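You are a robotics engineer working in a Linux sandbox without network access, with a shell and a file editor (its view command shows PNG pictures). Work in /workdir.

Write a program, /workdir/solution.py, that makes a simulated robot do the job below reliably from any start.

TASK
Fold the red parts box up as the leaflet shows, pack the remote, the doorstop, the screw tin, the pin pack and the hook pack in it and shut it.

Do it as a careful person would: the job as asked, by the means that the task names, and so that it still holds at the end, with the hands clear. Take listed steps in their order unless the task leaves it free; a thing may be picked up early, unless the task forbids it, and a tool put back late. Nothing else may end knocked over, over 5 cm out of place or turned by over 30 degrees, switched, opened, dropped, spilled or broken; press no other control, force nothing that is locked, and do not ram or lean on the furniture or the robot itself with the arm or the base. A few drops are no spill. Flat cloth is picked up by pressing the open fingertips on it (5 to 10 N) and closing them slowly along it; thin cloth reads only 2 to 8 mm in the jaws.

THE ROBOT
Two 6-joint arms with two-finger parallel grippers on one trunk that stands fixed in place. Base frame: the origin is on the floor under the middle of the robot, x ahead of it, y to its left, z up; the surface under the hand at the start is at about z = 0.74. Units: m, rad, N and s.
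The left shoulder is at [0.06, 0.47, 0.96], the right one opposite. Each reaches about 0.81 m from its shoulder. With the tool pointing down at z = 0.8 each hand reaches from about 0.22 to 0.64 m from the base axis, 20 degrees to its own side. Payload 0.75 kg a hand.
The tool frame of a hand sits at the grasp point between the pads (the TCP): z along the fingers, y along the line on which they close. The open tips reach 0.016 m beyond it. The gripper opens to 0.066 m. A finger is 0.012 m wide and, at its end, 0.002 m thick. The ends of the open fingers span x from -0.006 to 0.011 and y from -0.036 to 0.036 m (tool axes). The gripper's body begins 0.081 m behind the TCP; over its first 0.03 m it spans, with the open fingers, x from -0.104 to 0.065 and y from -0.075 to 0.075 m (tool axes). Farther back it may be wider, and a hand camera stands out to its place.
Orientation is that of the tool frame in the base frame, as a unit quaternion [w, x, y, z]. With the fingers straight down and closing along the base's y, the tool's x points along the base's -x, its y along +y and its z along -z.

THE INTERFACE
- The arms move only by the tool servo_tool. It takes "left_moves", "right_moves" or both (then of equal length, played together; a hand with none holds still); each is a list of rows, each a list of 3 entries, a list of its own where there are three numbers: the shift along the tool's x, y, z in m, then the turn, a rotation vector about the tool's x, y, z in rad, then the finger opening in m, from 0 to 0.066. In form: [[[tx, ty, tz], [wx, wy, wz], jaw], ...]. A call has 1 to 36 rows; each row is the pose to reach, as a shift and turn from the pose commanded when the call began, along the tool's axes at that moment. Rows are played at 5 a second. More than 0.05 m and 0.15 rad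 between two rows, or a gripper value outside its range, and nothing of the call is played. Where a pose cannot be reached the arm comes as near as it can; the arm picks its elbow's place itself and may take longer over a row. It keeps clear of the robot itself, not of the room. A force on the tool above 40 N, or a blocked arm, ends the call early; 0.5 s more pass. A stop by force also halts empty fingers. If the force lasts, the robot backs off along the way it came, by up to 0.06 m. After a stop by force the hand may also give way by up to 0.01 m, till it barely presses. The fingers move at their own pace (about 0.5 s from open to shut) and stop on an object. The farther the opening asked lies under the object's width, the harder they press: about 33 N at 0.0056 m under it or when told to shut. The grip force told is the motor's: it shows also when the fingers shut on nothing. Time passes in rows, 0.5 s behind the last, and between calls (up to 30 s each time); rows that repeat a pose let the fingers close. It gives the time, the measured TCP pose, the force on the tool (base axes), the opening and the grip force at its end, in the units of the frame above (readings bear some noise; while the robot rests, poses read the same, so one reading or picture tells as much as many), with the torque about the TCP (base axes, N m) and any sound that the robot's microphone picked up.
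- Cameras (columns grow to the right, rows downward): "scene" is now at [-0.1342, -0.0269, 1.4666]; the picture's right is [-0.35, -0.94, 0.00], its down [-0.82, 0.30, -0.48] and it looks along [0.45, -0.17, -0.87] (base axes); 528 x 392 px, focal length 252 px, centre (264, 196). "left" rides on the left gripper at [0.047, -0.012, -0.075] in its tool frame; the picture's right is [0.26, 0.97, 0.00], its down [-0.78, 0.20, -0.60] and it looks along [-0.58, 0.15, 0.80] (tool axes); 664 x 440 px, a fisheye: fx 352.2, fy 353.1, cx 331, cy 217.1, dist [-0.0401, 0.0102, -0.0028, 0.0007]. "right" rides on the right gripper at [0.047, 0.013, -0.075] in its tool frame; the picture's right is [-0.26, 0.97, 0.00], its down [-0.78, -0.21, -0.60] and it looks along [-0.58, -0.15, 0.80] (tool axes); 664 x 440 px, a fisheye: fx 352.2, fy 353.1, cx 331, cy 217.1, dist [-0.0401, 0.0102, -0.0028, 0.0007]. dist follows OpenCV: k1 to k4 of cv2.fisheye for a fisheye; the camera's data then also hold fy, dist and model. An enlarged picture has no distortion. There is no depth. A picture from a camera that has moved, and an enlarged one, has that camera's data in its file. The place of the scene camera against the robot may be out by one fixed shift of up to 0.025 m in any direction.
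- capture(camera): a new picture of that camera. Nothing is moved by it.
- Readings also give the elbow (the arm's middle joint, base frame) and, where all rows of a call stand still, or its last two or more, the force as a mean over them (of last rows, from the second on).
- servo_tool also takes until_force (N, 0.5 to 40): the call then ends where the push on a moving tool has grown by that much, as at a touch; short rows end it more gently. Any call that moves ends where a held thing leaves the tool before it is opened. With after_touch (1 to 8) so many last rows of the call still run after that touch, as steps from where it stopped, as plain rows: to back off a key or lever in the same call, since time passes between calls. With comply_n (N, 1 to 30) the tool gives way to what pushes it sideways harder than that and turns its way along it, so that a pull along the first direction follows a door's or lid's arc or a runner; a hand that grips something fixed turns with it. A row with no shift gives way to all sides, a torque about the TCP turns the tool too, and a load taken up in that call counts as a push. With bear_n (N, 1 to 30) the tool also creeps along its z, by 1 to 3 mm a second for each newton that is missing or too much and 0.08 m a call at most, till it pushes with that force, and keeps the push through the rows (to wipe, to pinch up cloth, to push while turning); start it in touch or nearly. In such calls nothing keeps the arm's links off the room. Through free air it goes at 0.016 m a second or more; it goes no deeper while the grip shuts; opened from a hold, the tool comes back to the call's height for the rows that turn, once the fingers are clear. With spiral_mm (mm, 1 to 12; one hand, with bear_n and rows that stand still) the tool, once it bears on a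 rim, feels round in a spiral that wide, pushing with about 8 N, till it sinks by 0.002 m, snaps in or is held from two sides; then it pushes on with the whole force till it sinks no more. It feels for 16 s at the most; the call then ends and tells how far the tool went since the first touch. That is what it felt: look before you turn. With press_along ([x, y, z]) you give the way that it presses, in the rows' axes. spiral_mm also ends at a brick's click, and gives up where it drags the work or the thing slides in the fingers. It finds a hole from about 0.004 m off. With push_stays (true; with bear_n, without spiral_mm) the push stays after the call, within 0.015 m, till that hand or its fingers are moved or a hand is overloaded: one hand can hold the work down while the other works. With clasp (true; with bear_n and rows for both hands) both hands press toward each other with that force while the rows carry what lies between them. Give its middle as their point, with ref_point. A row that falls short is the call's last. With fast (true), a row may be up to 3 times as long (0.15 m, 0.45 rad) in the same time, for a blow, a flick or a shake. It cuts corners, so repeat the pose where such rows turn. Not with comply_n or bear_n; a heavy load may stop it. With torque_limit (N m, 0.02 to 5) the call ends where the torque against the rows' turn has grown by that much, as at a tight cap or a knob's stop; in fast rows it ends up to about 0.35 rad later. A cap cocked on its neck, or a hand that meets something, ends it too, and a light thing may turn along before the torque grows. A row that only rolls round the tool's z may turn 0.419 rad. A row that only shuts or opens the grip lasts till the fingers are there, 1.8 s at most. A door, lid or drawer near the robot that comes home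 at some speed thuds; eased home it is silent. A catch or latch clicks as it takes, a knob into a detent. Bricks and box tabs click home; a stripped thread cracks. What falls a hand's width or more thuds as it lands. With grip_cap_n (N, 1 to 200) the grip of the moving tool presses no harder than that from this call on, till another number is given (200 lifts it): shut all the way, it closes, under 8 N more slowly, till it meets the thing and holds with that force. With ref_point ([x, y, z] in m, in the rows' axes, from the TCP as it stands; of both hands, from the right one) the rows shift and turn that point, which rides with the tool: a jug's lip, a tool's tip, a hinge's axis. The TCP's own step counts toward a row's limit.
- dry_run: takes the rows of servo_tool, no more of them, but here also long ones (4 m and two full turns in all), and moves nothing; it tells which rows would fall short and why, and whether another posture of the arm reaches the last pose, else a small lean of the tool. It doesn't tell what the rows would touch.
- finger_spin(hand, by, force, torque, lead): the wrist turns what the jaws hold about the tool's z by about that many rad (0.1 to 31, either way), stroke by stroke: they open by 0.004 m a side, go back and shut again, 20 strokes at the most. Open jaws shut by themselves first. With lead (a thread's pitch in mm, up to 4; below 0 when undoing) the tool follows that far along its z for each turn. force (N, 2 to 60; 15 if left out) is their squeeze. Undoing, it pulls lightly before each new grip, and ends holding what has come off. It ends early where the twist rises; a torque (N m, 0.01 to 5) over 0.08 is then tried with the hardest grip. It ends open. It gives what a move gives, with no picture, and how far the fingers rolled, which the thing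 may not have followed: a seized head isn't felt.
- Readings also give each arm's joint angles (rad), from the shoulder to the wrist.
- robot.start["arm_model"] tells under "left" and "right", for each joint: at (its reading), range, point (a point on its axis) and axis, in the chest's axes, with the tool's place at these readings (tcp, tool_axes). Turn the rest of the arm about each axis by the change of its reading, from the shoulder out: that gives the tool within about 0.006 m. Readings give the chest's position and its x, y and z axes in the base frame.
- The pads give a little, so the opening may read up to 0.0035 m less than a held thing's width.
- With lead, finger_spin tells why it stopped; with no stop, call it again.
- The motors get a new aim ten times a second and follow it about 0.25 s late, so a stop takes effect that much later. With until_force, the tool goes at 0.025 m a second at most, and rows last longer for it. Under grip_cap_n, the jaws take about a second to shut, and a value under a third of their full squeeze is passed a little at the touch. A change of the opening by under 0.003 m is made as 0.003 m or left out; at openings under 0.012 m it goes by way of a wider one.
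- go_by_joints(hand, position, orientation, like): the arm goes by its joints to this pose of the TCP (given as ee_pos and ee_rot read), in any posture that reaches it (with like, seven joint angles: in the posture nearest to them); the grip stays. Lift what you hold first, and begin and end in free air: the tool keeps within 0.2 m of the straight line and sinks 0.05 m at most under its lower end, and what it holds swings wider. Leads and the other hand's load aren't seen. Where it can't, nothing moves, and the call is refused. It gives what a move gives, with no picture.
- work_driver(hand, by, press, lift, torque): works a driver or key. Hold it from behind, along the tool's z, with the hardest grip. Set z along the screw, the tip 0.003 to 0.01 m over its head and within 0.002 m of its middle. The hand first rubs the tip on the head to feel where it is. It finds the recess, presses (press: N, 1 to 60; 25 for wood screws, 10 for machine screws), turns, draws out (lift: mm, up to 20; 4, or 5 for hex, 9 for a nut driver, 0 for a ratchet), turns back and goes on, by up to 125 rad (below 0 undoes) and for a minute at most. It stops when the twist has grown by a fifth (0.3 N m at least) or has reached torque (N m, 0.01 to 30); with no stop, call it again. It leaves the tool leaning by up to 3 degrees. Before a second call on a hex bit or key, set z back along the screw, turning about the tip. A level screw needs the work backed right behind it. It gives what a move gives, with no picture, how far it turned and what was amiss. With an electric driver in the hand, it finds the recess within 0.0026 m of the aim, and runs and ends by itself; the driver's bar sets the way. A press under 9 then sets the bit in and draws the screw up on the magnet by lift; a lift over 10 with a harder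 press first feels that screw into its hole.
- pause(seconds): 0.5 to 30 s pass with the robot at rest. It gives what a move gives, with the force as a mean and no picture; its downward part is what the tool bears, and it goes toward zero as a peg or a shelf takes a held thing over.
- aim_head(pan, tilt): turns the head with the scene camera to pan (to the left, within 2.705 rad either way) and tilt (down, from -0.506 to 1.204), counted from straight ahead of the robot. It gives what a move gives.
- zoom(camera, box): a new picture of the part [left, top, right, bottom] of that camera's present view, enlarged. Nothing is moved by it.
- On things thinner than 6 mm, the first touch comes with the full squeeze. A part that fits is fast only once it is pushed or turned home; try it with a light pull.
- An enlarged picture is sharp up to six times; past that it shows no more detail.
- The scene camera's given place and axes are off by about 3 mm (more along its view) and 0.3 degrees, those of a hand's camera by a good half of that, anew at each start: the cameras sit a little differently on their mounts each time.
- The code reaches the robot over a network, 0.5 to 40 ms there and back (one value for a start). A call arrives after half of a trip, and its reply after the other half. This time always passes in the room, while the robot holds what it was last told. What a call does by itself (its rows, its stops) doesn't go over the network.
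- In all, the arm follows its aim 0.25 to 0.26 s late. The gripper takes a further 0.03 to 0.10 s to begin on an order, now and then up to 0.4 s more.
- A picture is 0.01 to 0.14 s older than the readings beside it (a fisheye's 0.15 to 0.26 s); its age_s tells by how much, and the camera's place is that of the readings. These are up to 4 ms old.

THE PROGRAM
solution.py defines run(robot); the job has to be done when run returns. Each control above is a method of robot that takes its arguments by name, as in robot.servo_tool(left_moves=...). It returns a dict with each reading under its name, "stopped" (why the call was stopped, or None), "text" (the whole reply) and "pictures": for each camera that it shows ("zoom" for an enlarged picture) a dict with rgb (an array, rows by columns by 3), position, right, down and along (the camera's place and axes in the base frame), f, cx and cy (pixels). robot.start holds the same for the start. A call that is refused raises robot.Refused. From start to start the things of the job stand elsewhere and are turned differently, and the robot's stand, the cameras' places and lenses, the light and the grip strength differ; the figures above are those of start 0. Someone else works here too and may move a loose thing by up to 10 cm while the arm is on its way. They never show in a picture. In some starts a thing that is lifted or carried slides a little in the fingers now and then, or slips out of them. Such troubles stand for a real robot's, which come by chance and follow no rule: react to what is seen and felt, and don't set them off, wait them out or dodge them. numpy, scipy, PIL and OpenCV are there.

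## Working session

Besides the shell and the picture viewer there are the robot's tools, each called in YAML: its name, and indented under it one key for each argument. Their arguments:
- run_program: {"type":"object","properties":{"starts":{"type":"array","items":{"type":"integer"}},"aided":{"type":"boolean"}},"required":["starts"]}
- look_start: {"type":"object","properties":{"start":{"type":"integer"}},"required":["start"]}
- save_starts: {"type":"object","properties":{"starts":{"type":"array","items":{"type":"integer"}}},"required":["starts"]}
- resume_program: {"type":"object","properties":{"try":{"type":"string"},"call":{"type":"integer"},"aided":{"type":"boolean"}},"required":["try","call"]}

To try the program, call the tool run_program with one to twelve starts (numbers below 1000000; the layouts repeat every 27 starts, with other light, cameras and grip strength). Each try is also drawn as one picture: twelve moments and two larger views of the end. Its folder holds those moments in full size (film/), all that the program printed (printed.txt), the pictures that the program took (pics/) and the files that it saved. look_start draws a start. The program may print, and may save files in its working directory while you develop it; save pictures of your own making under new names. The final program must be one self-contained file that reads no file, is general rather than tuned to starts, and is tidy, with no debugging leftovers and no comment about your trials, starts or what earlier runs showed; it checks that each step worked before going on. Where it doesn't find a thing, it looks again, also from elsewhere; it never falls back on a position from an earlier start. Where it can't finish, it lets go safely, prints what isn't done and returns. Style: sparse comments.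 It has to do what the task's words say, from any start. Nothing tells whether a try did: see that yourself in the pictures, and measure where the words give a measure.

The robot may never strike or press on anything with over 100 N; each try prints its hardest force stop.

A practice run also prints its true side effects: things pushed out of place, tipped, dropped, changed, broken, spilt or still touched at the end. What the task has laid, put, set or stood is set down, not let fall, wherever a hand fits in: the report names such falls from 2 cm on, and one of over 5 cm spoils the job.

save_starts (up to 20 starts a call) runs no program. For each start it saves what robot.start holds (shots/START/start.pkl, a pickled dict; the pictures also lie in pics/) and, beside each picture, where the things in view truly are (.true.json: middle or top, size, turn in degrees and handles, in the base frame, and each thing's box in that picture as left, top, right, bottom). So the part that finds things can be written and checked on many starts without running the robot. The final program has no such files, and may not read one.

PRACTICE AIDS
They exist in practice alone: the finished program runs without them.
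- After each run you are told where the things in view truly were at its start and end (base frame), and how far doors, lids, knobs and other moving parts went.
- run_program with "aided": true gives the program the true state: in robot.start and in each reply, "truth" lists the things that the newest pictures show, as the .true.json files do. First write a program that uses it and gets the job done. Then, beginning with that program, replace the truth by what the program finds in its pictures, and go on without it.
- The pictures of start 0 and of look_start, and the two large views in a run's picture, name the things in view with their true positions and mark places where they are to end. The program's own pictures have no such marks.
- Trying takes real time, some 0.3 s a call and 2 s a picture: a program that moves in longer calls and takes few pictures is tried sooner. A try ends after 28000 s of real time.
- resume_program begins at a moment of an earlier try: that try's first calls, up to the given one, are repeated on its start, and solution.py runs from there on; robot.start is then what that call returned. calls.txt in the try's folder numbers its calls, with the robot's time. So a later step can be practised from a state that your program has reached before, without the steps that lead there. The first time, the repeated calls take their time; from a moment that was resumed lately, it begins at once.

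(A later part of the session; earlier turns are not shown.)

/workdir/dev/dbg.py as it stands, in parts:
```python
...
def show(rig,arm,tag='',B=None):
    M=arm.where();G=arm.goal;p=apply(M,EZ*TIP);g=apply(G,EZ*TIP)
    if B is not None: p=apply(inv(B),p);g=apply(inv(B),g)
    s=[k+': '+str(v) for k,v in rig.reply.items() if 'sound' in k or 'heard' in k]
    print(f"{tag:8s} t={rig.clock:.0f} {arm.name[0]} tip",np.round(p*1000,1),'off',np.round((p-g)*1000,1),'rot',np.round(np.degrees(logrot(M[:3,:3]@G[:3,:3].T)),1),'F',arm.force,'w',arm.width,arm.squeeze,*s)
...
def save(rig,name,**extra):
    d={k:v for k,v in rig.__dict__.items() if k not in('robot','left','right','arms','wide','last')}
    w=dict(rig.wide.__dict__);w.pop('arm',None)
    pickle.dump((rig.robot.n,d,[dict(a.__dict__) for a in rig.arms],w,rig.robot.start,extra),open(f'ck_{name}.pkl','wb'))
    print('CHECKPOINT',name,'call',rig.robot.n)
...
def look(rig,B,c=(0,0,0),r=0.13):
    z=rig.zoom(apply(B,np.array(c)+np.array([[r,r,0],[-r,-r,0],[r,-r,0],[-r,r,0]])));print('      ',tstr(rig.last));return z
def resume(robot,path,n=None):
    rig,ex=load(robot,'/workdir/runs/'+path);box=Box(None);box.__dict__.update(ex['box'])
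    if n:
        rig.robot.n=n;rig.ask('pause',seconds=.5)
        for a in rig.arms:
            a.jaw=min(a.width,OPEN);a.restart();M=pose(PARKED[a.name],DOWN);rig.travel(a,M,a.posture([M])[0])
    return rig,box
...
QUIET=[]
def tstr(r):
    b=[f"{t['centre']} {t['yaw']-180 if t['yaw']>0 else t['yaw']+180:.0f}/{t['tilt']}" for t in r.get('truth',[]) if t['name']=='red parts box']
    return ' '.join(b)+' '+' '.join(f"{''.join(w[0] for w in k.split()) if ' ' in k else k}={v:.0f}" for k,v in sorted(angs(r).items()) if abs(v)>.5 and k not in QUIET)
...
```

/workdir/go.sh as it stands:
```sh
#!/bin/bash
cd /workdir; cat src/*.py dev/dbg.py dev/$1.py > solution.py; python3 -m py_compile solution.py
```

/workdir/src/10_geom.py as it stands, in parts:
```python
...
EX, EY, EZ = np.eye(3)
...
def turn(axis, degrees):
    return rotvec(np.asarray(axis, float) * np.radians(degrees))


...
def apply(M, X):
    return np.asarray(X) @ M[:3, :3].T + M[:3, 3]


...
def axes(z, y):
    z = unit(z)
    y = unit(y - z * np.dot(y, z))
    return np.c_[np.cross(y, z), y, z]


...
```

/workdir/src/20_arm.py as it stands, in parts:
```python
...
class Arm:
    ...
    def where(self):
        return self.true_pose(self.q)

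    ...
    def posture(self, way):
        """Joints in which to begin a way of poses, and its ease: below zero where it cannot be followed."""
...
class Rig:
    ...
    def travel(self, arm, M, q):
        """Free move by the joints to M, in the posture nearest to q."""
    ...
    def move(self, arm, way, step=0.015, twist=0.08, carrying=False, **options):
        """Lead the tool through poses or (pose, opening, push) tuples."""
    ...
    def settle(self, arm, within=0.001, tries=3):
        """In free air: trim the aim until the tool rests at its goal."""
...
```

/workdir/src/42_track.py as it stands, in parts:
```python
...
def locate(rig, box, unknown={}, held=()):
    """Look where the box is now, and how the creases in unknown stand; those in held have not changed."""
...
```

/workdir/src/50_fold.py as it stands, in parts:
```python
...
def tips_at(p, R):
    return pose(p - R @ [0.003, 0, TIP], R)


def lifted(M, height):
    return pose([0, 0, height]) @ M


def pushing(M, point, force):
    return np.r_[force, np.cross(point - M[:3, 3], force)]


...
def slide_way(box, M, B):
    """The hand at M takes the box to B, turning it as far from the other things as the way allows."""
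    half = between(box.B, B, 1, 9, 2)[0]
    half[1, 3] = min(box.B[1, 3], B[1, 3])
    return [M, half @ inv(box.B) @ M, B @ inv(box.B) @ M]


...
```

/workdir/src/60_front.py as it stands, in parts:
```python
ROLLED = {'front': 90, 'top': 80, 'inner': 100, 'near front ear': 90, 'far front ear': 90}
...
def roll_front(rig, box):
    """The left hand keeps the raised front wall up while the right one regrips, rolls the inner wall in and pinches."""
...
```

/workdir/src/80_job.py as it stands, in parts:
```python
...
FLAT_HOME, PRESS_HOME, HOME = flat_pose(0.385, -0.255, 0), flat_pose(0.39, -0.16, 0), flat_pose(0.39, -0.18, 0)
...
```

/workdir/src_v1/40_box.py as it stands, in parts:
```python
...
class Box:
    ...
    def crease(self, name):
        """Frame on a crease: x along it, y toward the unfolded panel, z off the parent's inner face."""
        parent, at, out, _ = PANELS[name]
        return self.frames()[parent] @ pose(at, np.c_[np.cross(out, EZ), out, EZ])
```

View /workdir/runs/070_start2/film.png

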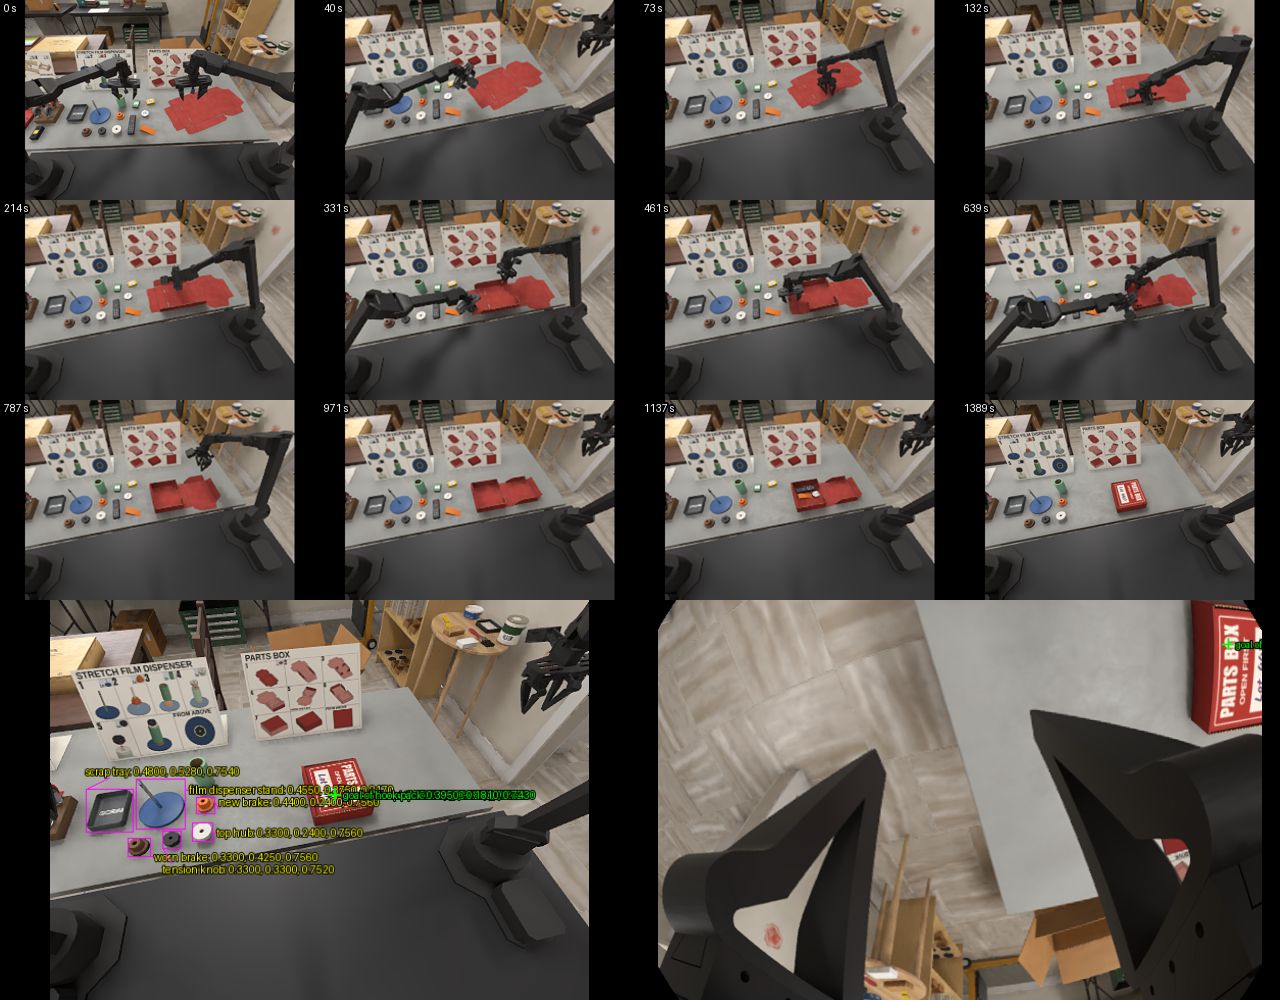

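```bash
cd /workdir; grep -n "CHECKPOINT front" -A60 runs/070_start0/printed.txt | cut -c1-230 | head -75; sed -n '/^37[89] /,/^41[0-9] /p' runs/070_start0/trace.txt | cut -c1-250
```

```text
174:CHECKPOINT front call 377
175-flip 1 0
176-   locate 0.93 [ 0.378 -0.284] 1.5  | T [0.387, -0.29, 0.742] 1/0 far=81 fbe=88 ffe=86 front=39 inner=91 near=82 nbe=90 nfe=89 top=4
177-touch                  anchor [  0.3 -21.2   1.8] rot [ 0.3  0.3 -0.1] Fz 24.3 w 0.0656 0.1 | [0.387, -0.29, 0.741] 1/0 far=81 fbe=88 ffe=86 front=39 inner=91 near=82 nfe=89 top=4
178-want 87/32/0.0454      anchor [  0.4 -21.9   1.9] rot [-0.5 -0.5  0.6] Fz 19.4 w 0.0439 0.1 | [0.387, -0.29, 0.741] 1/0 far=81 fbe=88 ffe=92 front=91 inner=91 near=82 nfe=92 top=4
179-   locate 0.88 [ 0.402 -0.154] 0.3 near=85 nbe=90 far=86 fbe=88 | T [0.412, -0.16, 0.742] 0/0 far=88 fbe=88 ffe=90 front=90 inner=120 near=88 nbe=90 nfe=90 top=59
180-15       t=732 l tip [-81.   -0.2  57.9] off [-1.   2.8  0. ] rot [ 0.4 -0.2  0.4] F [-0.1 -0.4 18.1] w 0.0024 0.0
181-[0.412, -0.16, 0.742] 0/0 far=88 fbe=88 ffe=90 front=90 inner=119 near=88 nbe=90 nfe=90 top=60
182-22       t=734 l tip [-81.3  -0.2  57.6] off [-1.3  2.8 -0.3] rot [ 0.4 -0.   0.4] F [-2.3  4.5 23.7] w 0.002 0.0
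183-[0.412, -0.16, 0.742] 0/0 far=88 fbe=88 ffe=90 front=90 inner=119 near=88 nbe=90 nfe=90 top=61
184-28       t=735 l tip [-81.5  -0.4  57.3] off [-1.5  2.6 -0.6] rot [ 0.4 -0.   0.4] F [ 2.1 -9.7 29.1] w 0.0017 0.1
185-[0.412, -0.16, 0.742] 0/0 far=88 fbe=88 ffe=90 front=90 inner=118 near=88 nbe=90 nfe=90 top=61
186-34       t=737 l tip [-81.5  -0.4  57. ] off [-1.5  2.6 -0.9] rot [ 0.4 -0.   0.4] F [ 2.6 -6.9 34.1] w 0.0014 0.2
187-[0.412, -0.16, 0.742] 0/0 far=88 fbe=88 ffe=90 front=90 inner=117 near=88 nbe=90 nfe=90 top=63
188-STOP 407 servo_tool stopped in row 2 (left hand): the force on the tool passed its limit at 44 N (the readings are from after the stop); the commanded pose is now the measured one
189-15       t=748 l tip [-83.7   0.4  57.4] off [-3.7  1.4 -0.5] rot [0.3 0.5 0.2] F [ 0.1  0.9 19.8] w 0.0031 0.0
190-[0.412, -0.16, 0.742] 0/0 far=88 fbe=88 ffe=90 front=90 inner=112 near=88 nbe=90 nfe=90 top=68
191-22       t=749 l tip [-83.8   0.2  57.1] off [-3.8  1.2 -0.8] rot [0.3 0.4 0.3] F [  3.4 -10.4  27.8] w 0.0024 0.1
192-[0.412, -0.16, 0.742] 0/0 far=88 fbe=88 ffe=90 front=90 inner=112 near=88 nbe=90 nfe=90 top=68
193-28       t=751 l tip [-83.9   0.2  56.9] off [-3.9  1.2 -1. ] rot [0.2 0.4 0.3] F [  4.6 -10.4  33.8] w 0.002 0.1
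194-[0.412, -0.16, 0.742] 0/0 far=88 fbe=88 ffe=90 front=90 inner=112 near=88 nbe=90 nfe=90 top=68
195-STOP 417 servo_tool stopped in row 3 (left hand): the force on the tool passed its limit at 41 N (the readings are from after the stop); the commanded pose is now the measured one
196-15       t=762 l tip [-81.   -4.8  57. ] off [-1.   0.2 -0.9] rot [0.2 0.2 0.4] F [ 2.7 -7.6 18. ] w 0.0014 0.0
197-[0.412, -0.16, 0.742] 0/0 far=88 fbe=88 ffe=90 front=90 inner=113 near=88 nbe=90 nfe=90 top=67
198-22       t=763 l tip [-81.3  -4.7  56.8] off [-1.3  0.3 -1.1] rot [0.3 0.1 0.4] F [ 2.6 -8.2 23.5] w 0.001 0.1
199-[0.412, -0.16, 0.742] 0/0 far=88 fbe=88 ffe=90 front=90 inner=112 near=88 nbe=90 nfe=90 top=68
200-28       t=765 l tip [-81.4  -4.8  56.7] off [-1.4  0.2 -1.2] rot [0.3 0.  0.3] F [  4.2 -10.4  29.2] w 0.0007 0.1
201-[0.412, -0.16, 0.742] 0/0 far=88 fbe=88 ffe=90 front=90 inner=112 near=88 nbe=90 nfe=90 top=68
202-STOP 427 servo_tool stopped in row 3 (left hand): the force on the tool passed its limit at 40 N (the readings are from after the stop); the commanded pose is now the measured one
203-   locate 0.84 [ 0.408 -0.143] -0.3 front=53 top=80 inner=100 near=83 nfe=90 nbe=90 far=84 ffe=90 fbe=88 | T [0.418, -0.149, 0.742] -1/0 far=86 fbe=88 ffe=85 front=53 inner=82 near=86 nbe=90 nfe=86 top=34
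204-Given up: the front wall is not locked. Not done: lock the front wall, fold the wings and the flap, pack the things, shut the lid.
378 t=681 go_by l n=0 p=[ 272. -117.  918.] z=[ 0.27 -0.68 -0.68] w=0.0656 0.0 F=[-4.0, 11.8, 1.9] | [0.387, -0.29, 0.742] 1/0 far=81 ffe=86 front=39 inner=91 near=82 nbe=90 nfe=89 top=4
379 t=684 go_by r n=0 p=[ 434. -169.  880.] z=[ 0.06  0.   -1.  ] w=0.0496 0.1 F=[-8.3, -6.3, -0.2] | [0.387, -0.29, 0.742] 1/0 far=81 fbe=88 ffe=86 front=39 inner=91 near=82 nbe=90 nfe=89 top=4
381 t=686 servo r n=7 p=[ 436. -171.  766.] z=[ 0.05 -0.02 -1.  ] w=0.066 0.0 F=[2.2, 1.6, 3.0] | [0.387, -0.29, 0.742] 1/0 far=81 fbe=88 ffe=86 front=39 inner=91 near=82 nfe=89 top=4
382 t=687 servo r n=1 p=[ 435. -169.  765.] z=[ 0.05 -0.01 -1.  ] w=0.066 0.1 F=[0.5, -0.8, 3.6] | [0.387, -0.29, 0.742] 1/0 far=81 fbe=88 ffe=86 front=39 inner=91 near=82 nfe=89 top=4
383 t=688 servo r n=5 p=[ 435. -178.  757.] z=[ 0.04 -0.01 -1.  ] w=0.0656 0.1 F=[-0.8, 1.3, 24.3] | [0.387, -0.29, 0.741] 1/0 far=81 fbe=88 ffe=86 front=39 inner=91 near=82 nfe=89 top=4
384 t=691 servo r n=12 p=[ 433. -207.  764.] z=[ 0.02  0.49 -0.87] w=0.0439 0.1 F=[2.8, 3.5, 19.4] | [0.387, -0.29, 0.741] 1/0 far=81 fbe=88 ffe=92 front=91 inner=91 near=82 nfe=92 top=4
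385 t=694 servo l n=9 p=[ 307. -197.  826.] z=[ 0.27 -0.69 -0.68] w=0.0398 0.0 F=[-6.1, 18.4, 3.2] | [0.387, -0.29, 0.741] 1/0 far=81 fbe=88 ffe=92 front=91 inner=91 near=82 nbe=90 nfe=93 top=4
386 t=694 servo l n=1 p=[ 307. -197.  822.] z=[ 0.27 -0.69 -0.67] w=0.0398 0.0 F=[1.0, -2.9, 2.7] | [0.387, -0.29, 0.741] 1/0 far=81 fbe=88 ffe=92 front=91 inner=91 near=82 nbe=90 nfe=93 top=4
387 t=695 servo l n=1 p=[ 304. -195.  820.] z=[ 0.26 -0.68 -0.68] w=0.0398 0.2 F=[-0.5, 0.8, -1.3] | [0.387, -0.29, 0.741] 1/0 far=81 fbe=88 ffe=92 front=91 inner=91 near=82 nbe=90 nfe=93 top=4
388 t=696 servo l n=1 p=[ 308. -197.  825.] z=[ 0.27 -0.69 -0.67] w=0.0398 0.0 F=[1.5, -3.7, -4.7] | [0.387, -0.29, 0.741] 1/0 far=81 fbe=88 ffe=93 front=91 inner=91 near=82 nbe=90 nfe=93 top=4
389 t=698 servo l n=7 p=[ 310. -200.  805.] z=[ 0.28 -0.7  -0.65] w=0.0401 0.8 F=[-5.5, 15.5, 8.6] | [0.387, -0.29, 0.741] 1/0 far=81 fbe=88 ffe=93 front=91 inner=96 near=82 nbe=90 nfe=94 top=5
390 t=702 servo r n=17 p=[ 437. -218.  829.] z=[ 0.05  0.   -1.  ] w=0.0656 0.0 F=[0.1, -0.4, -6.6] | [0.388, -0.29, 0.741] 1/0 far=81 fbe=88 ffe=89 front=88 inner=102 near=82 nbe=90 nfe=89 top=6
391 t=703 servo r n=5 p=[ 434. -196.  809.] z=[ 0.04 -0.   -1.  ] w=0.0656 0.0 F=[-0.5, -0.6, 3.5] | [0.388, -0.29, 0.741] 1/0 far=81 fbe=88 ffe=89 front=88 inner=102 near=82 nbe=90 nfe=89 top=6
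392 t=706 servo r n=7 p=[ 435. -206.  799.] z=[ 0.05  0.   -1.  ] w=0.035 4.5 F=[-0.7, 1.1, 10.3] | [0.389, -0.291, 0.741] 2/0 far=82 fbe=88 ffe=90 front=90 inner=113 near=82 nbe=90 nfe=90 top=7
393 t=710 servo l n=15 p=[278. -15. 949.] z=[ 0.29 -0.68 -0.67] w=0.0496 0.1 F=[6.5, -11.1, -2.3] | [0.388, -0.29, 0.741] 2/0 far=83 fbe=88 ffe=90 front=90 inner=115 near=83 nfe=90 top=7
394 t=716 servo r n=28 p=[ 445. -188.  785.] z=[ 0.08  0.03 -1.  ] w=0.0112 30.5 F=[-2.0, -1.7, 16.1] | [0.397, -0.282, 0.742] 1/0 far=87 fbe=88 ffe=90 front=90 inner=125 near=87 nbe=90 nfe=90 top=47
395 t=721 servo r n=21 p=[460. -64. 787.] z=[ 0.08  0.03 -1.  ] w=0.0082 20.9 F=[-11.1, -10.7, 1.2] | [0.413, -0.16, 0.743] 0/0 far=88 fbe=88 ffe=90 front=90 inner=121 near=88 nbe=90 nfe=90 top=58
396 t=723 servo r n=6 p=[460. -64. 784.] z=[ 0.08  0.03 -1.  ] w=0.0082 20.3 F=[-5.4, -5.9, 18.8] | [0.412, -0.16, 0.742] 0/0 far=88 fbe=88 ffe=90 front=90 inner=120 near=88 nbe=90 nfe=90 top=59
398 t=725 go_by l n=0 p=[317.  23. 895.] z=[ 0.23 -0.1  -0.97] w=0.0496 0.1 F=[-5.1, 11.1, -0.8] | [0.412, -0.16, 0.742] 0/0 far=88 fbe=88 ffe=90 front=90 inner=120 near=88 nbe=90 nfe=90 top=59
399 t=728 servo l n=12 p=[316. -76. 820.] z=[ 0.22 -0.1  -0.97] w=0.0031 0.1 F=[-4.5, 9.7, 2.3] | [0.412, -0.16, 0.742] 0/0 far=88 fbe=88 ffe=90 front=90 inner=120 near=88 nbe=90 nfe=90 top=59
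400 t=729 servo l n=1 p=[318. -80. 824.] z=[ 0.22 -0.11 -0.97] w=0.0031 0.1 F=[-4.7, 11.7, 1.4] | [0.412, -0.16, 0.742] 0/0 far=88 fbe=88 ffe=90 front=90 inner=120 near=88 nbe=90 nfe=90 top=59
401 t=730 servo l n=1 p=[316. -76. 816.] z=[ 0.22 -0.1  -0.97] w=0.0031 0.0 F=[9.1, -22.5, -2.6] | [0.412, -0.16, 0.742] 0/0 far=88 fbe=88 ffe=90 front=90 inner=120 near=88 nbe=90 nfe=90 top=59
402 t=730 servo l n=1 p=[318. -76. 822.] z=[ 0.23 -0.1  -0.97] w=0.0031 0.0 F=[-0.1, -0.8, -7.0] | [0.412, -0.16, 0.742] 0/0 far=88 fbe=88 ffe=90 front=90 inner=120 near=88 nbe=90 nfe=90 top=60
403 t=732 servo l n=7 p=[316. -74. 815.] z=[ 0.22 -0.09 -0.97] w=0.0024 0.0 F=[-0.1, -0.4, 18.1] | [0.412, -0.16, 0.742] 0/0 far=88 fbe=88 ffe=90 front=90 inner=119 near=88 nbe=90 nfe=90 top=60
404 t=734 servo l n=5 p=[316. -74. 815.] z=[ 0.22 -0.09 -0.97] w=0.002 0.0 F=[-2.3, 4.5, 23.7] | [0.412, -0.16, 0.742] 0/0 far=88 fbe=88 ffe=90 front=90 inner=119 near=88 nbe=90 nfe=90 top=61
405 t=735 servo l n=5 p=[316. -75. 815.] z=[ 0.22 -0.09 -0.97] w=0.0017 0.1 F=[2.1, -9.7, 29.1] | [0.412, -0.16, 0.742] 0/0 far=88 fbe=88 ffe=90 front=90 inner=118 near=88 nbe=90 nfe=90 top=61
406 t=737 servo l n=5 p=[316. -75. 814.] z=[ 0.22 -0.09 -0.97] w=0.0014 0.2 F=[2.6, -6.9, 34.1] | [0.412, -0.16, 0.742] 0/0 far=88 fbe=88 ffe=90 front=90 inner=117 near=88 nbe=90 nfe=90 top=63
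407 t=738 servo l n=5 p=[315. -74. 815.] z=[ 0.22 -0.09 -0.97] w=0.0007 0.1 F=[-6.4, 15.7, 0.3] | [0.412, -0.16, 0.741] 0/0 far=88 fbe=88 ffe=90 front=90 inner=111 near=88 nbe=90 nfe=90 top=69
408 t=740 servo l n=7 p=[317.  23. 890.] z=[ 0.23 -0.09 -0.97] w=0.0037 0.1 F=[6.3, -14.1, -0.9] | [0.412, -0.16, 0.742] 0/0 far=88 fbe=88 ffe=90 front=90 inner=111 near=88 nbe=90 nfe=90 top=69
409 t=740 go_by l n=0 p=[316.  24. 894.] z=[ 0.23 -0.1  -0.97] w=0.0037 0.1 F=[5.9, -13.6, -3.0] | [0.412, -0.16, 0.742] 0/0 far=88 fbe=88 ffe=90 front=90 inner=111 near=88 nbe=90 nfe=90 top=69
410 t=743 servo l n=12 p=[317. -75. 822.] z=[ 0.22 -0.1  -0.97] w=0.0037 0.0 F=[-0.6, 2.3, 3.0] | [0.412, -0.16, 0.742] 0/0 far=88 fbe=88 ffe=90 front=90 inner=112 near=88 nbe=90 nfe=90 top=68
```

```bash
cd /workdir; grep -n "CHECKPOINT front" -A40 runs/070_start6/printed.txt | cut -c1-230 | head -45; sed -n '/^584 /,/^600 /p' runs/070_start6/trace.txt | cut -c1-250
```

```text
184:CHECKPOINT front call 388
185-flip 1 0
186-   locate 0.93 [ 0.383 -0.277] 0.8  | T [0.379, -0.271, 0.742] 2/0 far=81 fbe=88 ffe=86 front=40 inner=91 near=82 nbe=88 nfe=89 top=2
187-touch                  anchor [  0.8 -24.    1.7] rot [-0.3  0.1 -0.1] Fz 30.3 w 0.066 0.0 | [0.379, -0.271, 0.741] 2/0 far=81 fbe=88 ffe=86 front=40 inner=91 near=82 nfe=89 top=2
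188-want 87/32/0.0456      anchor [  1.  -24.3   2.1] rot [-0.7 -0.3  0.1] Fz 17.4 w 0.0454 0.1 | [0.379, -0.271, 0.741] 2/0 far=81 fbe=88 ffe=100 front=92 inner=91 near=82 nfe=102 top=3
189-NOTE 399 left hand out of reach, approached as far as the arm can: row 6 (row 6: the arm would meet the robot's body; short by 0.004 m and 0.0 rad) ['stops so far']
190-   locate 0.89 [ 0.399 -0.155] 0.1 near=86 nbe=88 far=88 fbe=89 | T [0.394, -0.149, 0.741] 1/0 far=88 fbe=88 ffe=90 front=90 inner=120 near=88 nfe=90 top=60
191-15       t=738 l tip [-81.8  -1.9  59.3] off [-1.8  1.1  1.4] rot [0.2 0.2 0.1] F [ 0.2 -2.9 22.6] w 0.0019 0.1
192-[0.393, -0.15, 0.741] 1/0 far=88 fbe=88 ffe=90 front=90 inner=116 near=88 nbe=88 nfe=90 top=63
193-22       t=740 l tip [-82.   -2.   58.9] off [-2.   1.   1.1] rot [0.2 0.2 0.1] F [-1.3  4.9 28. ] w 0.0015 0.2
194-[0.393, -0.15, 0.741] 1/0 far=88 fbe=88 ffe=90 front=90 inner=113 near=88 nbe=88 nfe=90 top=67
195-28       t=742 l tip [-82.1  -2.7  57.9] off [-2.1  0.3  0. ] rot [0.  0.2 0.1] F [-2.8  4.6 32.4] w 0.0011 0.0
196-[0.393, -0.15, 0.742] 1/0 far=89 fbe=88 ffe=90 front=90 inner=105 near=89 nbe=88 nfe=90 top=75
197-NOTE 416 heard: click, click ['heard', 'stops so far']
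198-34       t=743 l tip [-82.3  -2.4  57.4] off [-2.3  0.6 -0.5] rot [ 0.1  0.3 -0.1] F [-3.3  8.  37.6] w 0.0006 0.1 heard: click, click
199-[0.392, -0.15, 0.742] 1/0 far=89 fbe=88 ffe=90 front=90 inner=100 near=89 nbe=88 nfe=90 top=81
200-   locate 0.94 [ 0.395 -0.156] -1.0 front=87 top=79 inner=100 near=87 nfe=92 nbe=88 far=89 ffe=90 fbe=88 | T [0.39, -0.15, 0.742] 0/0 far=89 fbe=88 ffe=90 front=90 inner=100 near=89 nbe=88 nfe=90 top=79
201-CHECKPOINT lock_front call 421
202-STEP the flap is not up 0 t=751
203-STEP the box is not in place 0 t=751
204-   locate 0.91 [ 0.395 -0.156] -1.0  | T [0.39, -0.15, 0.742] 0/0 far=89 fbe=88 ffe=90 front=90 inner=100 near=89 nbe=88 nfe=90 top=79
205-   locate 0.95 [ 0.391 -0.18 ] -0.2 near=88 nbe=88 far=89 fbe=89 | T [0.386, -0.174, 0.742] 1/0 
206-flip -1 0
207-   locate 0.95 [ 0.391 -0.18 ] -0.2  | T [0.386, -0.174, 0.742] 1/0 fbe=88 nbe=88
208-touch                  anchor [  1.7 -15.8   1.1] rot [ 0.2 -0.   0.4] Fz 33.0 w 0.0655 0.1 | [0.386, -0.174, 0.742] 1/0 far=89 fbe=88 nbe=88
209-pinch -2.5 0 0.0602    anchor [  1.2 -14.7   1.2] rot [ 0.1 -0.   0.4] Fz 20.6 w 0.0592 11.1 | [0.387, -0.175, 0.742] 1/0 far=89 fbe=88 nbe=88
210-want 52/36/0.0523      anchor [ 0.4 -7.1  1.7] rot [-0.2 -0.1 -1. ] Fz 20.5 w 0.0484 6.6 | [0.387, -0.175, 0.742] 1/0 far=89 fbe=88 flap=46 near=89 nbe=88
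211-pinch -1.0 20 0.0558   anchor [ -0.6 -19.    1.2] rot [ 0.  -0.1  1.5] Fz 17.6 w 0.0514 8.1 | [0.387, -0.165, 0.742] 1/0 far=89 fbe=88 flap=18 nbe=88
212-want 72/36/0.0456      anchor [ -0.2 -13.1   1.3] rot [-0.6  0.  -0.1] Fz 24.4 w 0.0415 6.2 | [0.387, -0.165, 0.742] 1/0 far=89 fbe=88 flap=59 near=89 nbe=88
213-pinch -1.0 31 0.0513   anchor [ -1.  -18.6   1.2] rot [-0.2 -0.   0.8] Fz 15.7 w 0.0426 7.2 | [0.387, -0.159, 0.742] 1/0 far=89 fbe=88 flap=26 nbe=88
214-STOP 446 servo_tool stopped in row 16 (right hand): the force on the tool passed its limit at 40 N (the readings are from after the stop); the commanded pose is now the measured one
215-   pry stopped: stopped in row 16 (right hand): the force on the tool passed its limit at 40 N (the readings are from after the stop); the commanded pose is now the measured one
216-   locate 0.89 [ 0.393 -0.158] -0.4 flap=34 near=88 nbe=88 far=89 fbe=88 | T [0.388, -0.152, 0.742] 0/0 flap=35
217-STEP the flap is not up 1 t=801
218-STEP the box is not in place 0 t=801
219-   locate 0.89 [ 0.393 -0.158] -0.4  | T [0.388, -0.152, 0.742] 0/0 far=89 fbe=88 ffe=90 front=90 inner=103 near=89 nbe=88 nfe=90 top=76
220-   locate 0.95 [ 0.392 -0.18 ] -0.1 flap=35 near=88 nbe=89 far=89 fbe=89 | T [0.387, -0.174, 0.742] 1/0 flap=35
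221-flip -1 0
222-   locate 0.95 [ 0.392 -0.18 ] -0.1  | T [0.387, -0.174, 0.742] 1/0 fbe=88 flap=35 nbe=88
223-touch                  anchor [  3.7 -21.3   1.4] rot [ 0.1 -0.6  0.1] Fz 25.9 w 0.0653 0.0 | [0.387, -0.174, 0.742] 1/0 far=89 fbe=88 flap=35 near=89 nbe=88
224-pinch -1.0 35 0.0547   anchor [  3.5 -21.2   1.2] rot [-0.1 -0.4  0.4] Fz 26.4 w 0.0442 3.3 | [0.387, -0.174, 0.742] 1/0 far=89 fbe=88 flap=53 near=89 nbe=88
```

```bash
cd /workdir; awk '$1>=417 && $1<=600' runs/070_start6/trace.txt | grep "front=" | sed -E 's/ (far|fbe|ffe|nbe|nfe|near)=[0-9]+//g' | cut -c1-190
```

```text
417 t=746 servo l n=10 p=[313.  44. 892.] z=[ 0.26 -0.02 -0.96] w=0.0029 0.1 F=[5.7, -13.9, -1.0] | [0.39, -0.149, 0.742] 0/0 front=90 inner=100 top=81
418 t=748 go_by l n=0 p=[ 211.  426. 1077.] z=[-0.02  0.01 -1.  ] w=0.0029 0.0 F=[5.3, -2.4, 3.6] | [0.39, -0.15, 0.742] 0/0 front=90 inner=100 top=81
419 t=750 servo r n=5 p=[441. -68. 768.] z=[-0.06  0.07 -1.  ] w=0.0298 0.1 F=[2.6, 1.1, -6.0] | [0.39, -0.15, 0.742] 0/0 front=90 inner=100 top=79
420 t=751 servo r n=5 p=[441. -66. 875.] z=[-0.06  0.08 -0.99] w=0.0298 0.0 F=[0.7, 0.7, -6.4] | [0.39, -0.15, 0.742] 0/0 front=90 inner=100 top=79
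422 t=755 go_by r n=0 p=[388. -66. 886.] z=[-0.09  0.06 -0.99] w=0.0298 0.0 F=[13.4, 14.8, -1.3] | [0.39, -0.15, 0.742] 0/0 front=90 inner=100 top=79
424 t=757 servo r n=7 p=[388. -66. 792.] z=[-0.08  0.06 -0.99] w=0.0406 0.1 F=[2.8, 2.4, 4.1] | [0.39, -0.15, 0.742] 0/0 front=90 inner=100 top=79
425 t=759 servo r n=6 p=[388. -67. 790.] z=[-0.08  0.06 -0.99] w=0.0087 15.9 F=[-7.5, -9.1, 3.9] | [0.39, -0.149, 0.742] 0/0 front=90 inner=102 top=78
426 t=761 servo r n=7 p=[384. -92. 790.] z=[-0.08  0.06 -1.  ] w=0.0087 16.4 F=[8.5, 7.9, 2.7] | [0.386, -0.174, 0.742] 1/0 front=90 inner=102 top=78
427 t=762 servo r n=1 p=[382. -93. 788.] z=[-0.08  0.06 -1.  ] w=0.0297 0.1 F=[2.5, 3.1, 0.0] | [0.386, -0.174, 0.742] 1/0 front=90 inner=103 top=76
428 t=763 servo r n=3 p=[382. -93. 788.] z=[-0.08  0.06 -1.  ] w=0.0297 0.1 F=[-2.9, -2.9, 0.0] | [0.386, -0.174, 0.742] 1/0 front=90 inner=103 top=76
429 t=765 servo r n=5 p=[381. -89. 877.] z=[-0.09  0.06 -0.99] w=0.0297 0.1 F=[0.2, 1.1, -7.0] | [0.386, -0.174, 0.742] 1/0 front=90 inner=103 top=76
451 t=804 go_by r n=0 p=[383. -67. 891.] z=[-0.09  0.07 -0.99] w=0.0655 0.1 F=[-10.2, -11.7, 0.6] | [0.388, -0.152, 0.742] 0/0 front=90 inner=103 top=76
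453 t=807 servo r n=7 p=[385. -69. 792.] z=[-0.08  0.06 -0.99] w=0.0396 0.0 F=[2.9, 4.2, 4.0] | [0.388, -0.152, 0.742] 0/0 front=90 inner=103 top=76
454 t=809 servo r n=6 p=[385. -69. 789.] z=[-0.08  0.06 -1.  ] w=0.0085 16.0 F=[0.7, 1.1, 6.1] | [0.389, -0.152, 0.742] 0/0 front=90 inner=104 top=76
455 t=812 servo r n=6 p=[383. -91. 789.] z=[-0.07  0.06 -1.  ] w=0.0085 15.5 F=[8.5, 7.8, 4.1] | [0.387, -0.174, 0.742] 1/0 front=90 inner=104 top=76
456 t=812 servo r n=1 p=[383. -92. 789.] z=[-0.07  0.06 -1.  ] w=0.0295 0.0 F=[-1.3, -2.0, 1.0] | [0.387, -0.174, 0.742] 1/0 front=90 inner=105 top=74
457 t=814 servo r n=3 p=[382. -92. 789.] z=[-0.07  0.06 -1.  ] w=0.0295 0.1 F=[-4.1, -3.3, 0.7] | [0.387, -0.174, 0.742] 1/0 front=90 inner=105 top=74
458 t=815 servo r n=5 p=[380. -91. 877.] z=[-0.09  0.06 -0.99] w=0.0295 0.0 F=[0.1, 1.4, -6.5] | [0.387, -0.174, 0.742] 1/0 front=90 inner=105 top=74
520 t=931 go_by r n=0 p=[380. -79. 890.] z=[-0.09  0.06 -0.99] w=0.0646 0.1 F=[-9.6, -10.9, 0.3] | [0.38, -0.164, 0.742] -2/0 front=90 inner=105 top=74
522 t=934 servo r n=7 p=[382. -79. 790.] z=[-0.08  0.06 -1.  ] w=0.04 0.2 F=[2.9, 2.8, 3.3] | [0.38, -0.164, 0.742] -2/0 front=90 inner=105 top=74
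523 t=936 servo r n=6 p=[381. -80. 788.] z=[-0.08  0.06 -1.  ] w=0.0085 16.5 F=[2.8, 2.1, 3.7] | [0.38, -0.163, 0.742] -2/0 front=90 inner=106 top=74
524 t=938 servo r n=6 p=[395. -91. 789.] z=[-0.08  0.06 -1.  ] w=0.0085 15.8 F=[-9.2, -11.1, 1.9] | [0.405, -0.172, 0.742] 6/0 front=90 inner=106 top=74
525 t=939 servo r n=1 p=[396. -92. 789.] z=[-0.08  0.06 -1.  ] w=0.0295 0.1 F=[-7.2, -7.4, 2.2] | [0.405, -0.172, 0.742] 6/0 front=90 inner=107 top=72
526 t=940 servo r n=3 p=[397. -92. 789.] z=[-0.08  0.06 -1.  ] w=0.0295 0.1 F=[-1.0, -1.8, 1.4] | [0.405, -0.172, 0.742] 6/0 front=90 inner=107 top=72
527 t=942 servo r n=5 p=[395. -91. 878.] z=[-0.09  0.06 -0.99] w=0.0295 0.0 F=[-0.3, -0.5, -5.9] | [0.405, -0.172, 0.742] 6/0 front=90 inner=107 top=72
549 t=985 go_by r n=0 p=[ 313. -186.  886.] z=[-0.03  0.06 -1.  ] w=0.0658 0.1 F=[2.6, 1.7, 4.6] | [0.419, -0.168, 0.742] 8/0 front=90 inner=107 top=72
551 t=987 servo r n=7 p=[ 317. -188.  786.] z=[-0.02  0.04 -1.  ] w=0.0404 0.1 F=[1.2, 2.4, 4.2] | [0.419, -0.168, 0.742] 8/0 front=90 inner=107 top=72
552 t=990 servo r n=6 p=[ 317. -190.  784.] z=[-0.02  0.04 -1.  ] w=0.0019 22.1 F=[-4.3, -3.8, 1.9] | [0.419, -0.168, 0.742] 8/0 front=90 inner=107 top=72
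553 t=991 servo r n=4 p=[ 305. -190.  786.] z=[-0.02  0.05 -1.  ] w=0.0019 21.9 F=[3.9, 2.9, 2.0] | [0.408, -0.17, 0.745] 6/1 front=90 inner=107 top=72
554 t=992 servo r n=1 p=[ 305. -190.  786.] z=[-0.01  0.04 -1.  ] w=0.03 0.0 F=[4.1, 3.9, 1.8] | [0.408, -0.171, 0.742] 6/0 front=90 inner=107 top=72
555 t=993 servo r n=3 p=[ 305. -190.  786.] z=[-0.01  0.04 -1.  ] w=0.03 0.0 F=[3.3, 3.7, 0.8] | [0.408, -0.171, 0.742] 6/0 front=90 inner=107 top=72
556 t=995 servo r n=5 p=[ 301. -187.  877.] z=[-0.03  0.06 -1.  ] w=0.03 0.0 F=[0.1, 0.2, -7.4] | [0.408, -0.171, 0.742] 6/0 front=90 inner=107 top=72
585 t=1044 go_by r n=0 p=[402. -85. 890.] z=[-0.08  0.07 -0.99] w=0.0646 0.1 F=[-10.8, -11.2, 0.0] | [0.417, -0.169, 0.742] 7/0 front=90 inner=107 top=72
587 t=1046 servo r n=7 p=[405. -88. 791.] z=[-0.07  0.07 -0.99] w=0.04 0.0 F=[1.9, 2.4, 3.8] | [0.417, -0.169, 0.742] 7/0 front=90 inner=107 top=72
588 t=1049 servo r n=6 p=[403. -90. 787.] z=[-0.08  0.06 -1.  ] w=0.0085 16.5 F=[0.8, -0.3, 4.1] | [0.417, -0.171, 0.741] 7/0 front=90 inner=108 top=72
589 t=1051 servo r n=6 p=[384. -93. 787.] z=[-0.08  0.05 -1.  ] w=0.0085 16.8 F=[9.7, 9.3, 2.2] | [0.388, -0.175, 0.742] 1/0 front=90 inner=108 top=72
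590 t=1052 servo r n=1 p=[383. -94. 786.] z=[-0.08  0.05 -1.  ] w=0.0295 0.1 F=[6.4, 6.7, -0.5] | [0.388, -0.172, 0.742] 1/0 front=88 inner=101 top=53
591 t=1053 servo r n=3 p=[383. -94. 786.] z=[-0.08  0.05 -1.  ] w=0.0295 0.5 F=[-1.7, -1.1, -1.1] | [0.388, -0.172, 0.742] 1/0 front=88 inner=101 top=53
592 t=1055 servo r n=5 p=[380. -89. 877.] z=[-0.09  0.06 -0.99] w=0.0295 0.0 F=[0.7, -1.0, -6.4] | [0.388, -0.17, 0.742] 1/0 front=53 inner=77 top=39
```

```bash
cd /workdir; for s in 2 7; do grep -n "CHECKPOINT front" -A20 runs/070_start$s/printed.txt | sed -E 's/ (far|fbe|ffe|nbe|nfe|near)=[0-9]+//g'| cut -c1-200 | sed '/CHECKPOINT lock/q'; done; grep -l "click" runs/*/printed.txt | head -50
```

```text
162:CHECKPOINT front call 349
163-flip 1 0
164-   locate 0.95 [ 0.382 -0.278] 2.1  | T [0.388, -0.279, 0.742] 2/0 front=42 inner=91 top=4
165-touch                  anchor [  1.1 -23.3   1.3] rot [-0.4 -0.1  0. ] Fz 25.5 w 0.0655 0.0 | [0.388, -0.279, 0.741] 2/0 front=42 inner=91 top=4
166-want 87/32/0.0469      anchor [  1.3 -23.3   2. ] rot [-0.5 -0.3  0. ] Fz 19.7 w 0.0464 0.1 | [0.388, -0.279, 0.741] 2/0 front=90 inner=91 top=4
167-   locate 0.89 [ 0.4   -0.154] -0.4 | T [0.405, -0.155, 0.741] 0/0 front=90 inner=120 top=59
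168-15       t=676 l tip [-81.2  -2.1  58.2] off [-1.2  0.9  0.3] rot [ 0.3  0.1 -0.1] F [-1.7  2.  19.7] w 0.0029 0.0
169-[0.405, -0.155, 0.741] 0/0 front=90 inner=119 top=61
170-22       t=678 l tip [-81.4  -2.5  57.9] off [-1.4  0.5 -0. ] rot [ 0.3 -0.1  0. ] F [  4.8 -15.1  26.1] w 0.0025 0.1
171-[0.405, -0.155, 0.741] 0/0 front=90 inner=116 top=64
172-28       t=679 l tip [-81.7  -2.2  57.6] off [-1.7  0.8 -0.3] rot [ 0.4 -0.1  0. ] F [-3.   8.3 28.8] w 0.0022 0.0
173-[0.405, -0.156, 0.742] 0/0 front=90 inner=113 top=67
174-34       t=681 l tip [-82.2  -2.1  56.3] off [-2.2  0.9 -1.6] rot [0.4 0.  0. ] F [  4.  -10.6  33.3] w 0.002 0.0
175-[0.404, -0.156, 0.742] 0/0 front=90 inner=104 top=76
176-STOP 379 servo_tool stopped in row 3 (left hand): the force on the tool passed its limit at 40 N (the readings are from after the stop); the commanded pose is now the measured one
177-NOTE 379 heard: click, click ['heard', 'stops so far']
178-   locate 0.96 [ 0.398 -0.154] -0.8 front=86 top=80 inner=100 | T [0.404, -0.156, 0.742] 0/0 front=90 inner=101 top=78
179-CHECKPOINT lock_front call 384
165:CHECKPOINT front call 348
166-flip 1 0
167-   locate 0.93 [ 0.383 -0.282] 2.7  | T [0.386, -0.277, 0.742] 3/0 front=39 inner=92 top=3
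168-touch                  anchor [ -0.3 -21.8   1.9] rot [-0.2  0.2 -0.1] Fz 30.4 w 0.0659 0.7 | [0.386, -0.277, 0.741] 3/0 front=39 inner=92 top=3
169-want 87/32/0.0451      anchor [ -0.  -22.3   2.3] rot [-0.5 -0.3  0.4] Fz 18.8 w 0.0441 0.1 | [0.386, -0.277, 0.741] 3/0 front=91 inner=92 top=3
170-   locate 0.93 [ 0.4   -0.155] -0.5 | T [0.402, -0.151, 0.741] 0/0 front=90 inner=120 top=60
171-15       t=682 l tip [-80.5  -1.4  58.6] off [-0.5  1.6  0.7] rot [ 0.1 -0.   0.4] F [ 4.3 -9.4 22.3] w 0.0027 0.0
172-[0.402, -0.151, 0.741] 0/0 front=90 inner=117 top=63
173-22       t=684 l tip [-80.7  -1.5  58.3] off [-0.7  1.5  0.4] rot [0.1 0.  0.1] F [ 1.2 -4.  26.5] w 0.0023 0.1
174-[0.402, -0.151, 0.741] 0/0 front=90 inner=115 top=65
175-28       t=685 l tip [-80.9  -1.6  58. ] off [-0.9  1.4  0.1] rot [0.1 0.1 0.1] F [-0.5  4.2 30.6] w 0.002 0.0
176-[0.402, -0.151, 0.742] 0/0 front=90 inner=112 top=68
177-NOTE 375 heard: click, click ['heard', 'stops so far']
178-34       t=687 l tip [-81.2  -1.7  56.5] off [-1.2  1.3 -1.4] rot [ 0.1  0.2 -0.4] F [ 1.5  0.8 33.8] w 0.0016 0.2 heard: click, click
179-[0.402, -0.151, 0.742] 0/0 front=90 inner=99 top=82
180-   locate 0.97 [ 0.398 -0.156] -1.2 front=88 top=80 inner=100 | T [0.4, -0.151, 0.742] -1/0 front=90 inner=99 top=80
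181-CHECKPOINT lock_front call 380
runs/047_start4/printed.txt
runs/048_start4/printed.txt
runs/053_start4/printed.txt
runs/069_start7/printed.txt
runs/070_start2/printed.txt
runs/070_start6/printed.txt
runs/070_start7/printed.txt
```

```bash
cd /workdir; cat > dev/e35.py <<'EOF'
def run(robot):
    rig,box=resume(robot,'070_start0/ck_front.pkl')
    QUIET.extend(['near front ear','far front ear','near back ear','far back ear','near','far'])
    roll_front(rig,box)
    left,right=rig.arms;B=PRESS_HOME
    way = slide_way(box, right.where(), B)
    rig.move(right, [lifted(M, 0.002) for M in way] + way[-1:], step=0.008, twist=0.04)
    M = right.where()
    box.B, box.angle = B, {**box.angle, **ROLLED}
    rig.move(right, [(M, 0, pushing(M, M[:3, 3], -10 * EZ))] * 4)
    locate(rig, box, held=ROLLED)
    C = box.crease('front')
    p = apply(C, [-0.08, -0.006, 0.058])
    ways = [[tips_at(p + step, C[:3, :3] @ turn(EX, -tilt) @ turn(EY, -15) @ axes(-EZ, -EX))
             for step in ([0, 0.1, 0.08], 0.025 * EZ, -0.04 * EZ, 0 * EZ)] for tilt in range(2, 13, 2)]
    away, above, _, down = way = next((way for way in ways if left.posture(way)[1] > 0.05), ways[-1])
    rig.travel(left, away, left.posture(way)[0])
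    rig.move(left, [(above, 0.003)] + [lifted(down, 0.006)] * 3, grip_cap_n=200)
    rig.settle(left)
    rig.move(left, [(down, 0.003, pushing(down, p, -15 * EZ))] * 5)
    show(rig, left, '15', C);print(tstr(rig.reply))
    save(rig,'press',box=box.__dict__,M=M,down=down,p=p,C=C)
    look(rig,box.B,(0,.09,.04),.06)
    rig.move(right, [(M, 0.012)] * 4)
    show(rig, right, 'loose', C);print(tstr(rig.reply))
    for force in (22, 28, 32, 36):
        rig.move(left, [(down, 0.003, pushing(down, p, -force * EZ))] * 5)
        show(rig, left, f'{force}', C);print(tstr(rig.reply))
    look(rig,box.B,(0,.09,.04),.06)
EOF
./go.sh e35
```

```text
(no output)
```

resume_program:
  try: "070_start0"
  call: 377
  aided: true

```text
start 0: the program crashed; ended at 738 s after 32 calls; force stops 1, the hardest at 40 N; side effects: parts box front is still touched; parts box roll is still touched; parts box inner is still touched; picture: runs/071_start0/film.png
truly, at the start (base frame, m): red parts box middle [0.371, -0.194, 0.741], turned 179.0 degrees; remote middle [0.322, 0.057, 0.749], turned 100.0 degrees; red parts box inside top [0.371, -0.196, 0.743], turned 179.0 degrees; doorstop middle [0.388, 0.147, 0.751], turned 12.0 degrees; screw tin middle [0.625, 0.1, 0.75], turned -81.0 degrees; pin pack middle [0.607, -0.073, 0.75], turned 15.0 degrees; hook pack middle [0.515, 0.073, 0.75], turned 151.0 degrees; top hub middle [0.33, 0.24, 0.756], turned 90.0 degrees; new brake middle [0.44, 0.24, 0.756], turned 90.0 degrees; red parts box inner wall middle [0.372, -0.017, 0.741], turned to -0.0 degrees (shut 90.0, open 0.0); narrow film roll middle [0.54, 0.24, 0.79], turned 90.0 degrees; red parts box wall top middle [0.372, -0.046, 0.741], turned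 to -0.0 degrees (shut 90.0, open 0.0); tension knob middle [0.33, 0.33, 0.752], turned 90.0 degrees; red parts box right side middle [0.242, -0.193, 0.741], turned to 0.0 degrees (shut 90.0, open 0.0); red parts box front wall middle [0.372, -0.076, 0.741], turned to -0.0 degrees (shut 90.0, open 0.0); red parts box right front ear middle [0.244, -0.076, 0.741], turned to -0.0 degrees (shut 90.0, open 0.0)
truly, at the end (base frame, m): red parts box middle [0.411, -0.161, 0.742], turned 180.0 degrees; remote middle [0.322, 0.057, 0.749], turned 100.0 degrees; red parts box inside top [0.411, -0.162, 0.743], turned 180.0 degrees; doorstop middle [0.388, 0.147, 0.751], turned 12.0 degrees; screw tin middle [0.625, 0.1, 0.75], turned -81.0 degrees; pin pack middle [0.607, -0.073, 0.75], turned 15.0 degrees; hook pack middle [0.515, 0.073, 0.75], turned 151.0 degrees; red parts box right front ear middle [0.338, -0.072, 0.769], turned to 90.2 degrees (shut 90.0, open 0.0); red parts box wall top middle [0.411, -0.072, 0.796], turned to 62.2 degrees (shut 90.0, open 0.0); red parts box inner wall middle [0.411, -0.078, 0.772], turned to 111.4 degrees (shut 90.0, open 0.0); red parts box front wall middle [0.411, -0.069, 0.768], turned to 90.1 degrees (shut 90.0, open 0.0); red parts box left side middle [0.514, -0.161, 0.768], turned to 88.0 degrees (shut 90.0, open 0.0); red parts box right side middle [0.309, -0.16, 0.768], turned to 88.0 degrees (shut 90.0, open 0.0); red parts box left back ear middle [0.484, -0.25, 0.769], turned to 88.3 degrees (shut 90.0, open 0.0); red parts box right back ear middle [0.338, -0.249, 0.769], turned to 89.5 degrees (shut 90.0, open 0.0); red parts box back wall middle [0.411, -0.279, 0.742], turned to -0.0 degrees (shut 90.0, open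 0.0)
truly, parts that move: red parts box inner wall turns from 90 (shut) to 0 (open) degrees: -0 at the start, -0 to 154.9 on the way, 111.4 at the end; red parts box wall top turns from 90 (shut) to 0 (open) degrees: -0 at the start, -0.1 to 69.8 on the way, 62.2 at the end; red parts box right side turns from 90 (shut) to 0 (open) degrees: 0 at the start, 0 to 141.4 on the way, 88 at the end; red parts box front wall turns from 90 (shut) to 0 (open) degrees: -0 at the start, -2.4 to 91.3 on the way, 90.1 at the end; red parts box right front ear turns from 90 (shut) to 0 (open) degrees: -0 at the start, -14.1 to 155 on the way, 90.2 at the end; red parts box back wall turns from 90 (shut) to 0 (open) degrees: -0 at the start, -0.9 to 0.2 on the way, -0 at the end; red parts box right back ear turns from 90 (shut) to 0 (open) degrees: 0 at the start, -14.1 to 156 on the way, 89.5 at the end; red parts box lid flap turns from 90 (shut) to 0 (open) degrees: 0 at the start, 0 to 0 on the way, 0 at the end
flip 1 0
   locate 0.93 [ 0.378 -0.284] 1.5  | T [0.387, -0.29, 0.742] 1/0 front=39 inner=91 top=4
touch                  anchor [  0.4 -21.9   1.9] rot [-0.1  0.4 -0.1] Fz 22.6 w 0.066 0.0 | [0.387, -0.29, 0.741] 1/0 front=39 inner=91 top=4
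want 87/32/0.0454      anchor [  0.7 -22.4   1.9] rot [-0.3 -0.4  0.3] Fz 21.5 w 0.0439 0.0 | [0.387, -0.29, 0.741] 1/0 front=91 inner=91 top=4
   locate 0.89 [ 0.4   -0.156] -0.7 near=85 nbe=90 far=85 fbe=89 | T [0.41, -0.162, 0.742] -1/0 front=90 inner=121 top=58
15       t=731 l tip [-80.4  -0.8  58.1] off [-0.4  2.2  0.2] rot [0.4 0.1 0.2] F [-0.4  1.7 19.2] w 0.0024 0.0
[0.41, -0.162, 0.742] -1/0 front=90 inner=121 top=59
CHECKPOINT press call 403
       [0.41, -0.162, 0.742] -1/0 front=90 inner=121 top=59
loose    t=733 r tip [52.7 -1.5 31.8] off [ 0.2 -0.8  0.7] rot [-0.3  0.1  0. ] F [-0.3 -2.7 -2.5] w 0.0126 0.8
[0.411, -0.161, 0.742] 0/0 front=90 inner=114 top=59
22       t=734 l tip [-80.5  -0.7  57.6] off [-0.5  2.3 -0.3] rot [0.3 0.1 0.5] F [ 2.4 -6.9 25.1] w 0.002 0.1
[0.411, -0.161, 0.742] 0/0 front=90 inner=112 top=62
28       t=736 l tip [-80.6  -0.7  56.9] off [-0.6  2.3 -1. ] rot [0.3 0.2 0.5] F [ 2.6 -7.6 29.2] w 0.002 0.1
[0.411, -0.161, 0.742] 0/0 front=90 inner=106 top=67
32       t=737 l tip [-80.8  -0.9  56.5] off [-0.8  2.1 -1.4] rot [0.3 0.2 0.4] F [  5.7 -16.8  35.8] w 0.0017 0.1
[0.411, -0.161, 0.742] 0/0 front=90 inner=106 top=70
STOP 409 servo_tool stopped in row 2 (left hand): the force on the tool passed its limit at 40 N (the readings are from after the stop); the commanded pose is now the measured one
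Traceback (most recent call last):
  File "solution.py", line 1985, in run
    rig.move(left, [(down, 0.003, pushing(down, p, -force * EZ))] * 5)
    ~~~~~~~~^^^^^^^^^^^^^^^^^^^^^^^^^^^^^^^^^^^^^^^^^^^^^^^^^^^^^^^^^^
  File "solution.py", line 410, in move
    raise Stopped(why)
<run_path>.Stopped: stopped in row 2 (left hand): the force on the tool passed its limit at 40 N (the readings are from after the stop); the commanded pose is now the measured one
```

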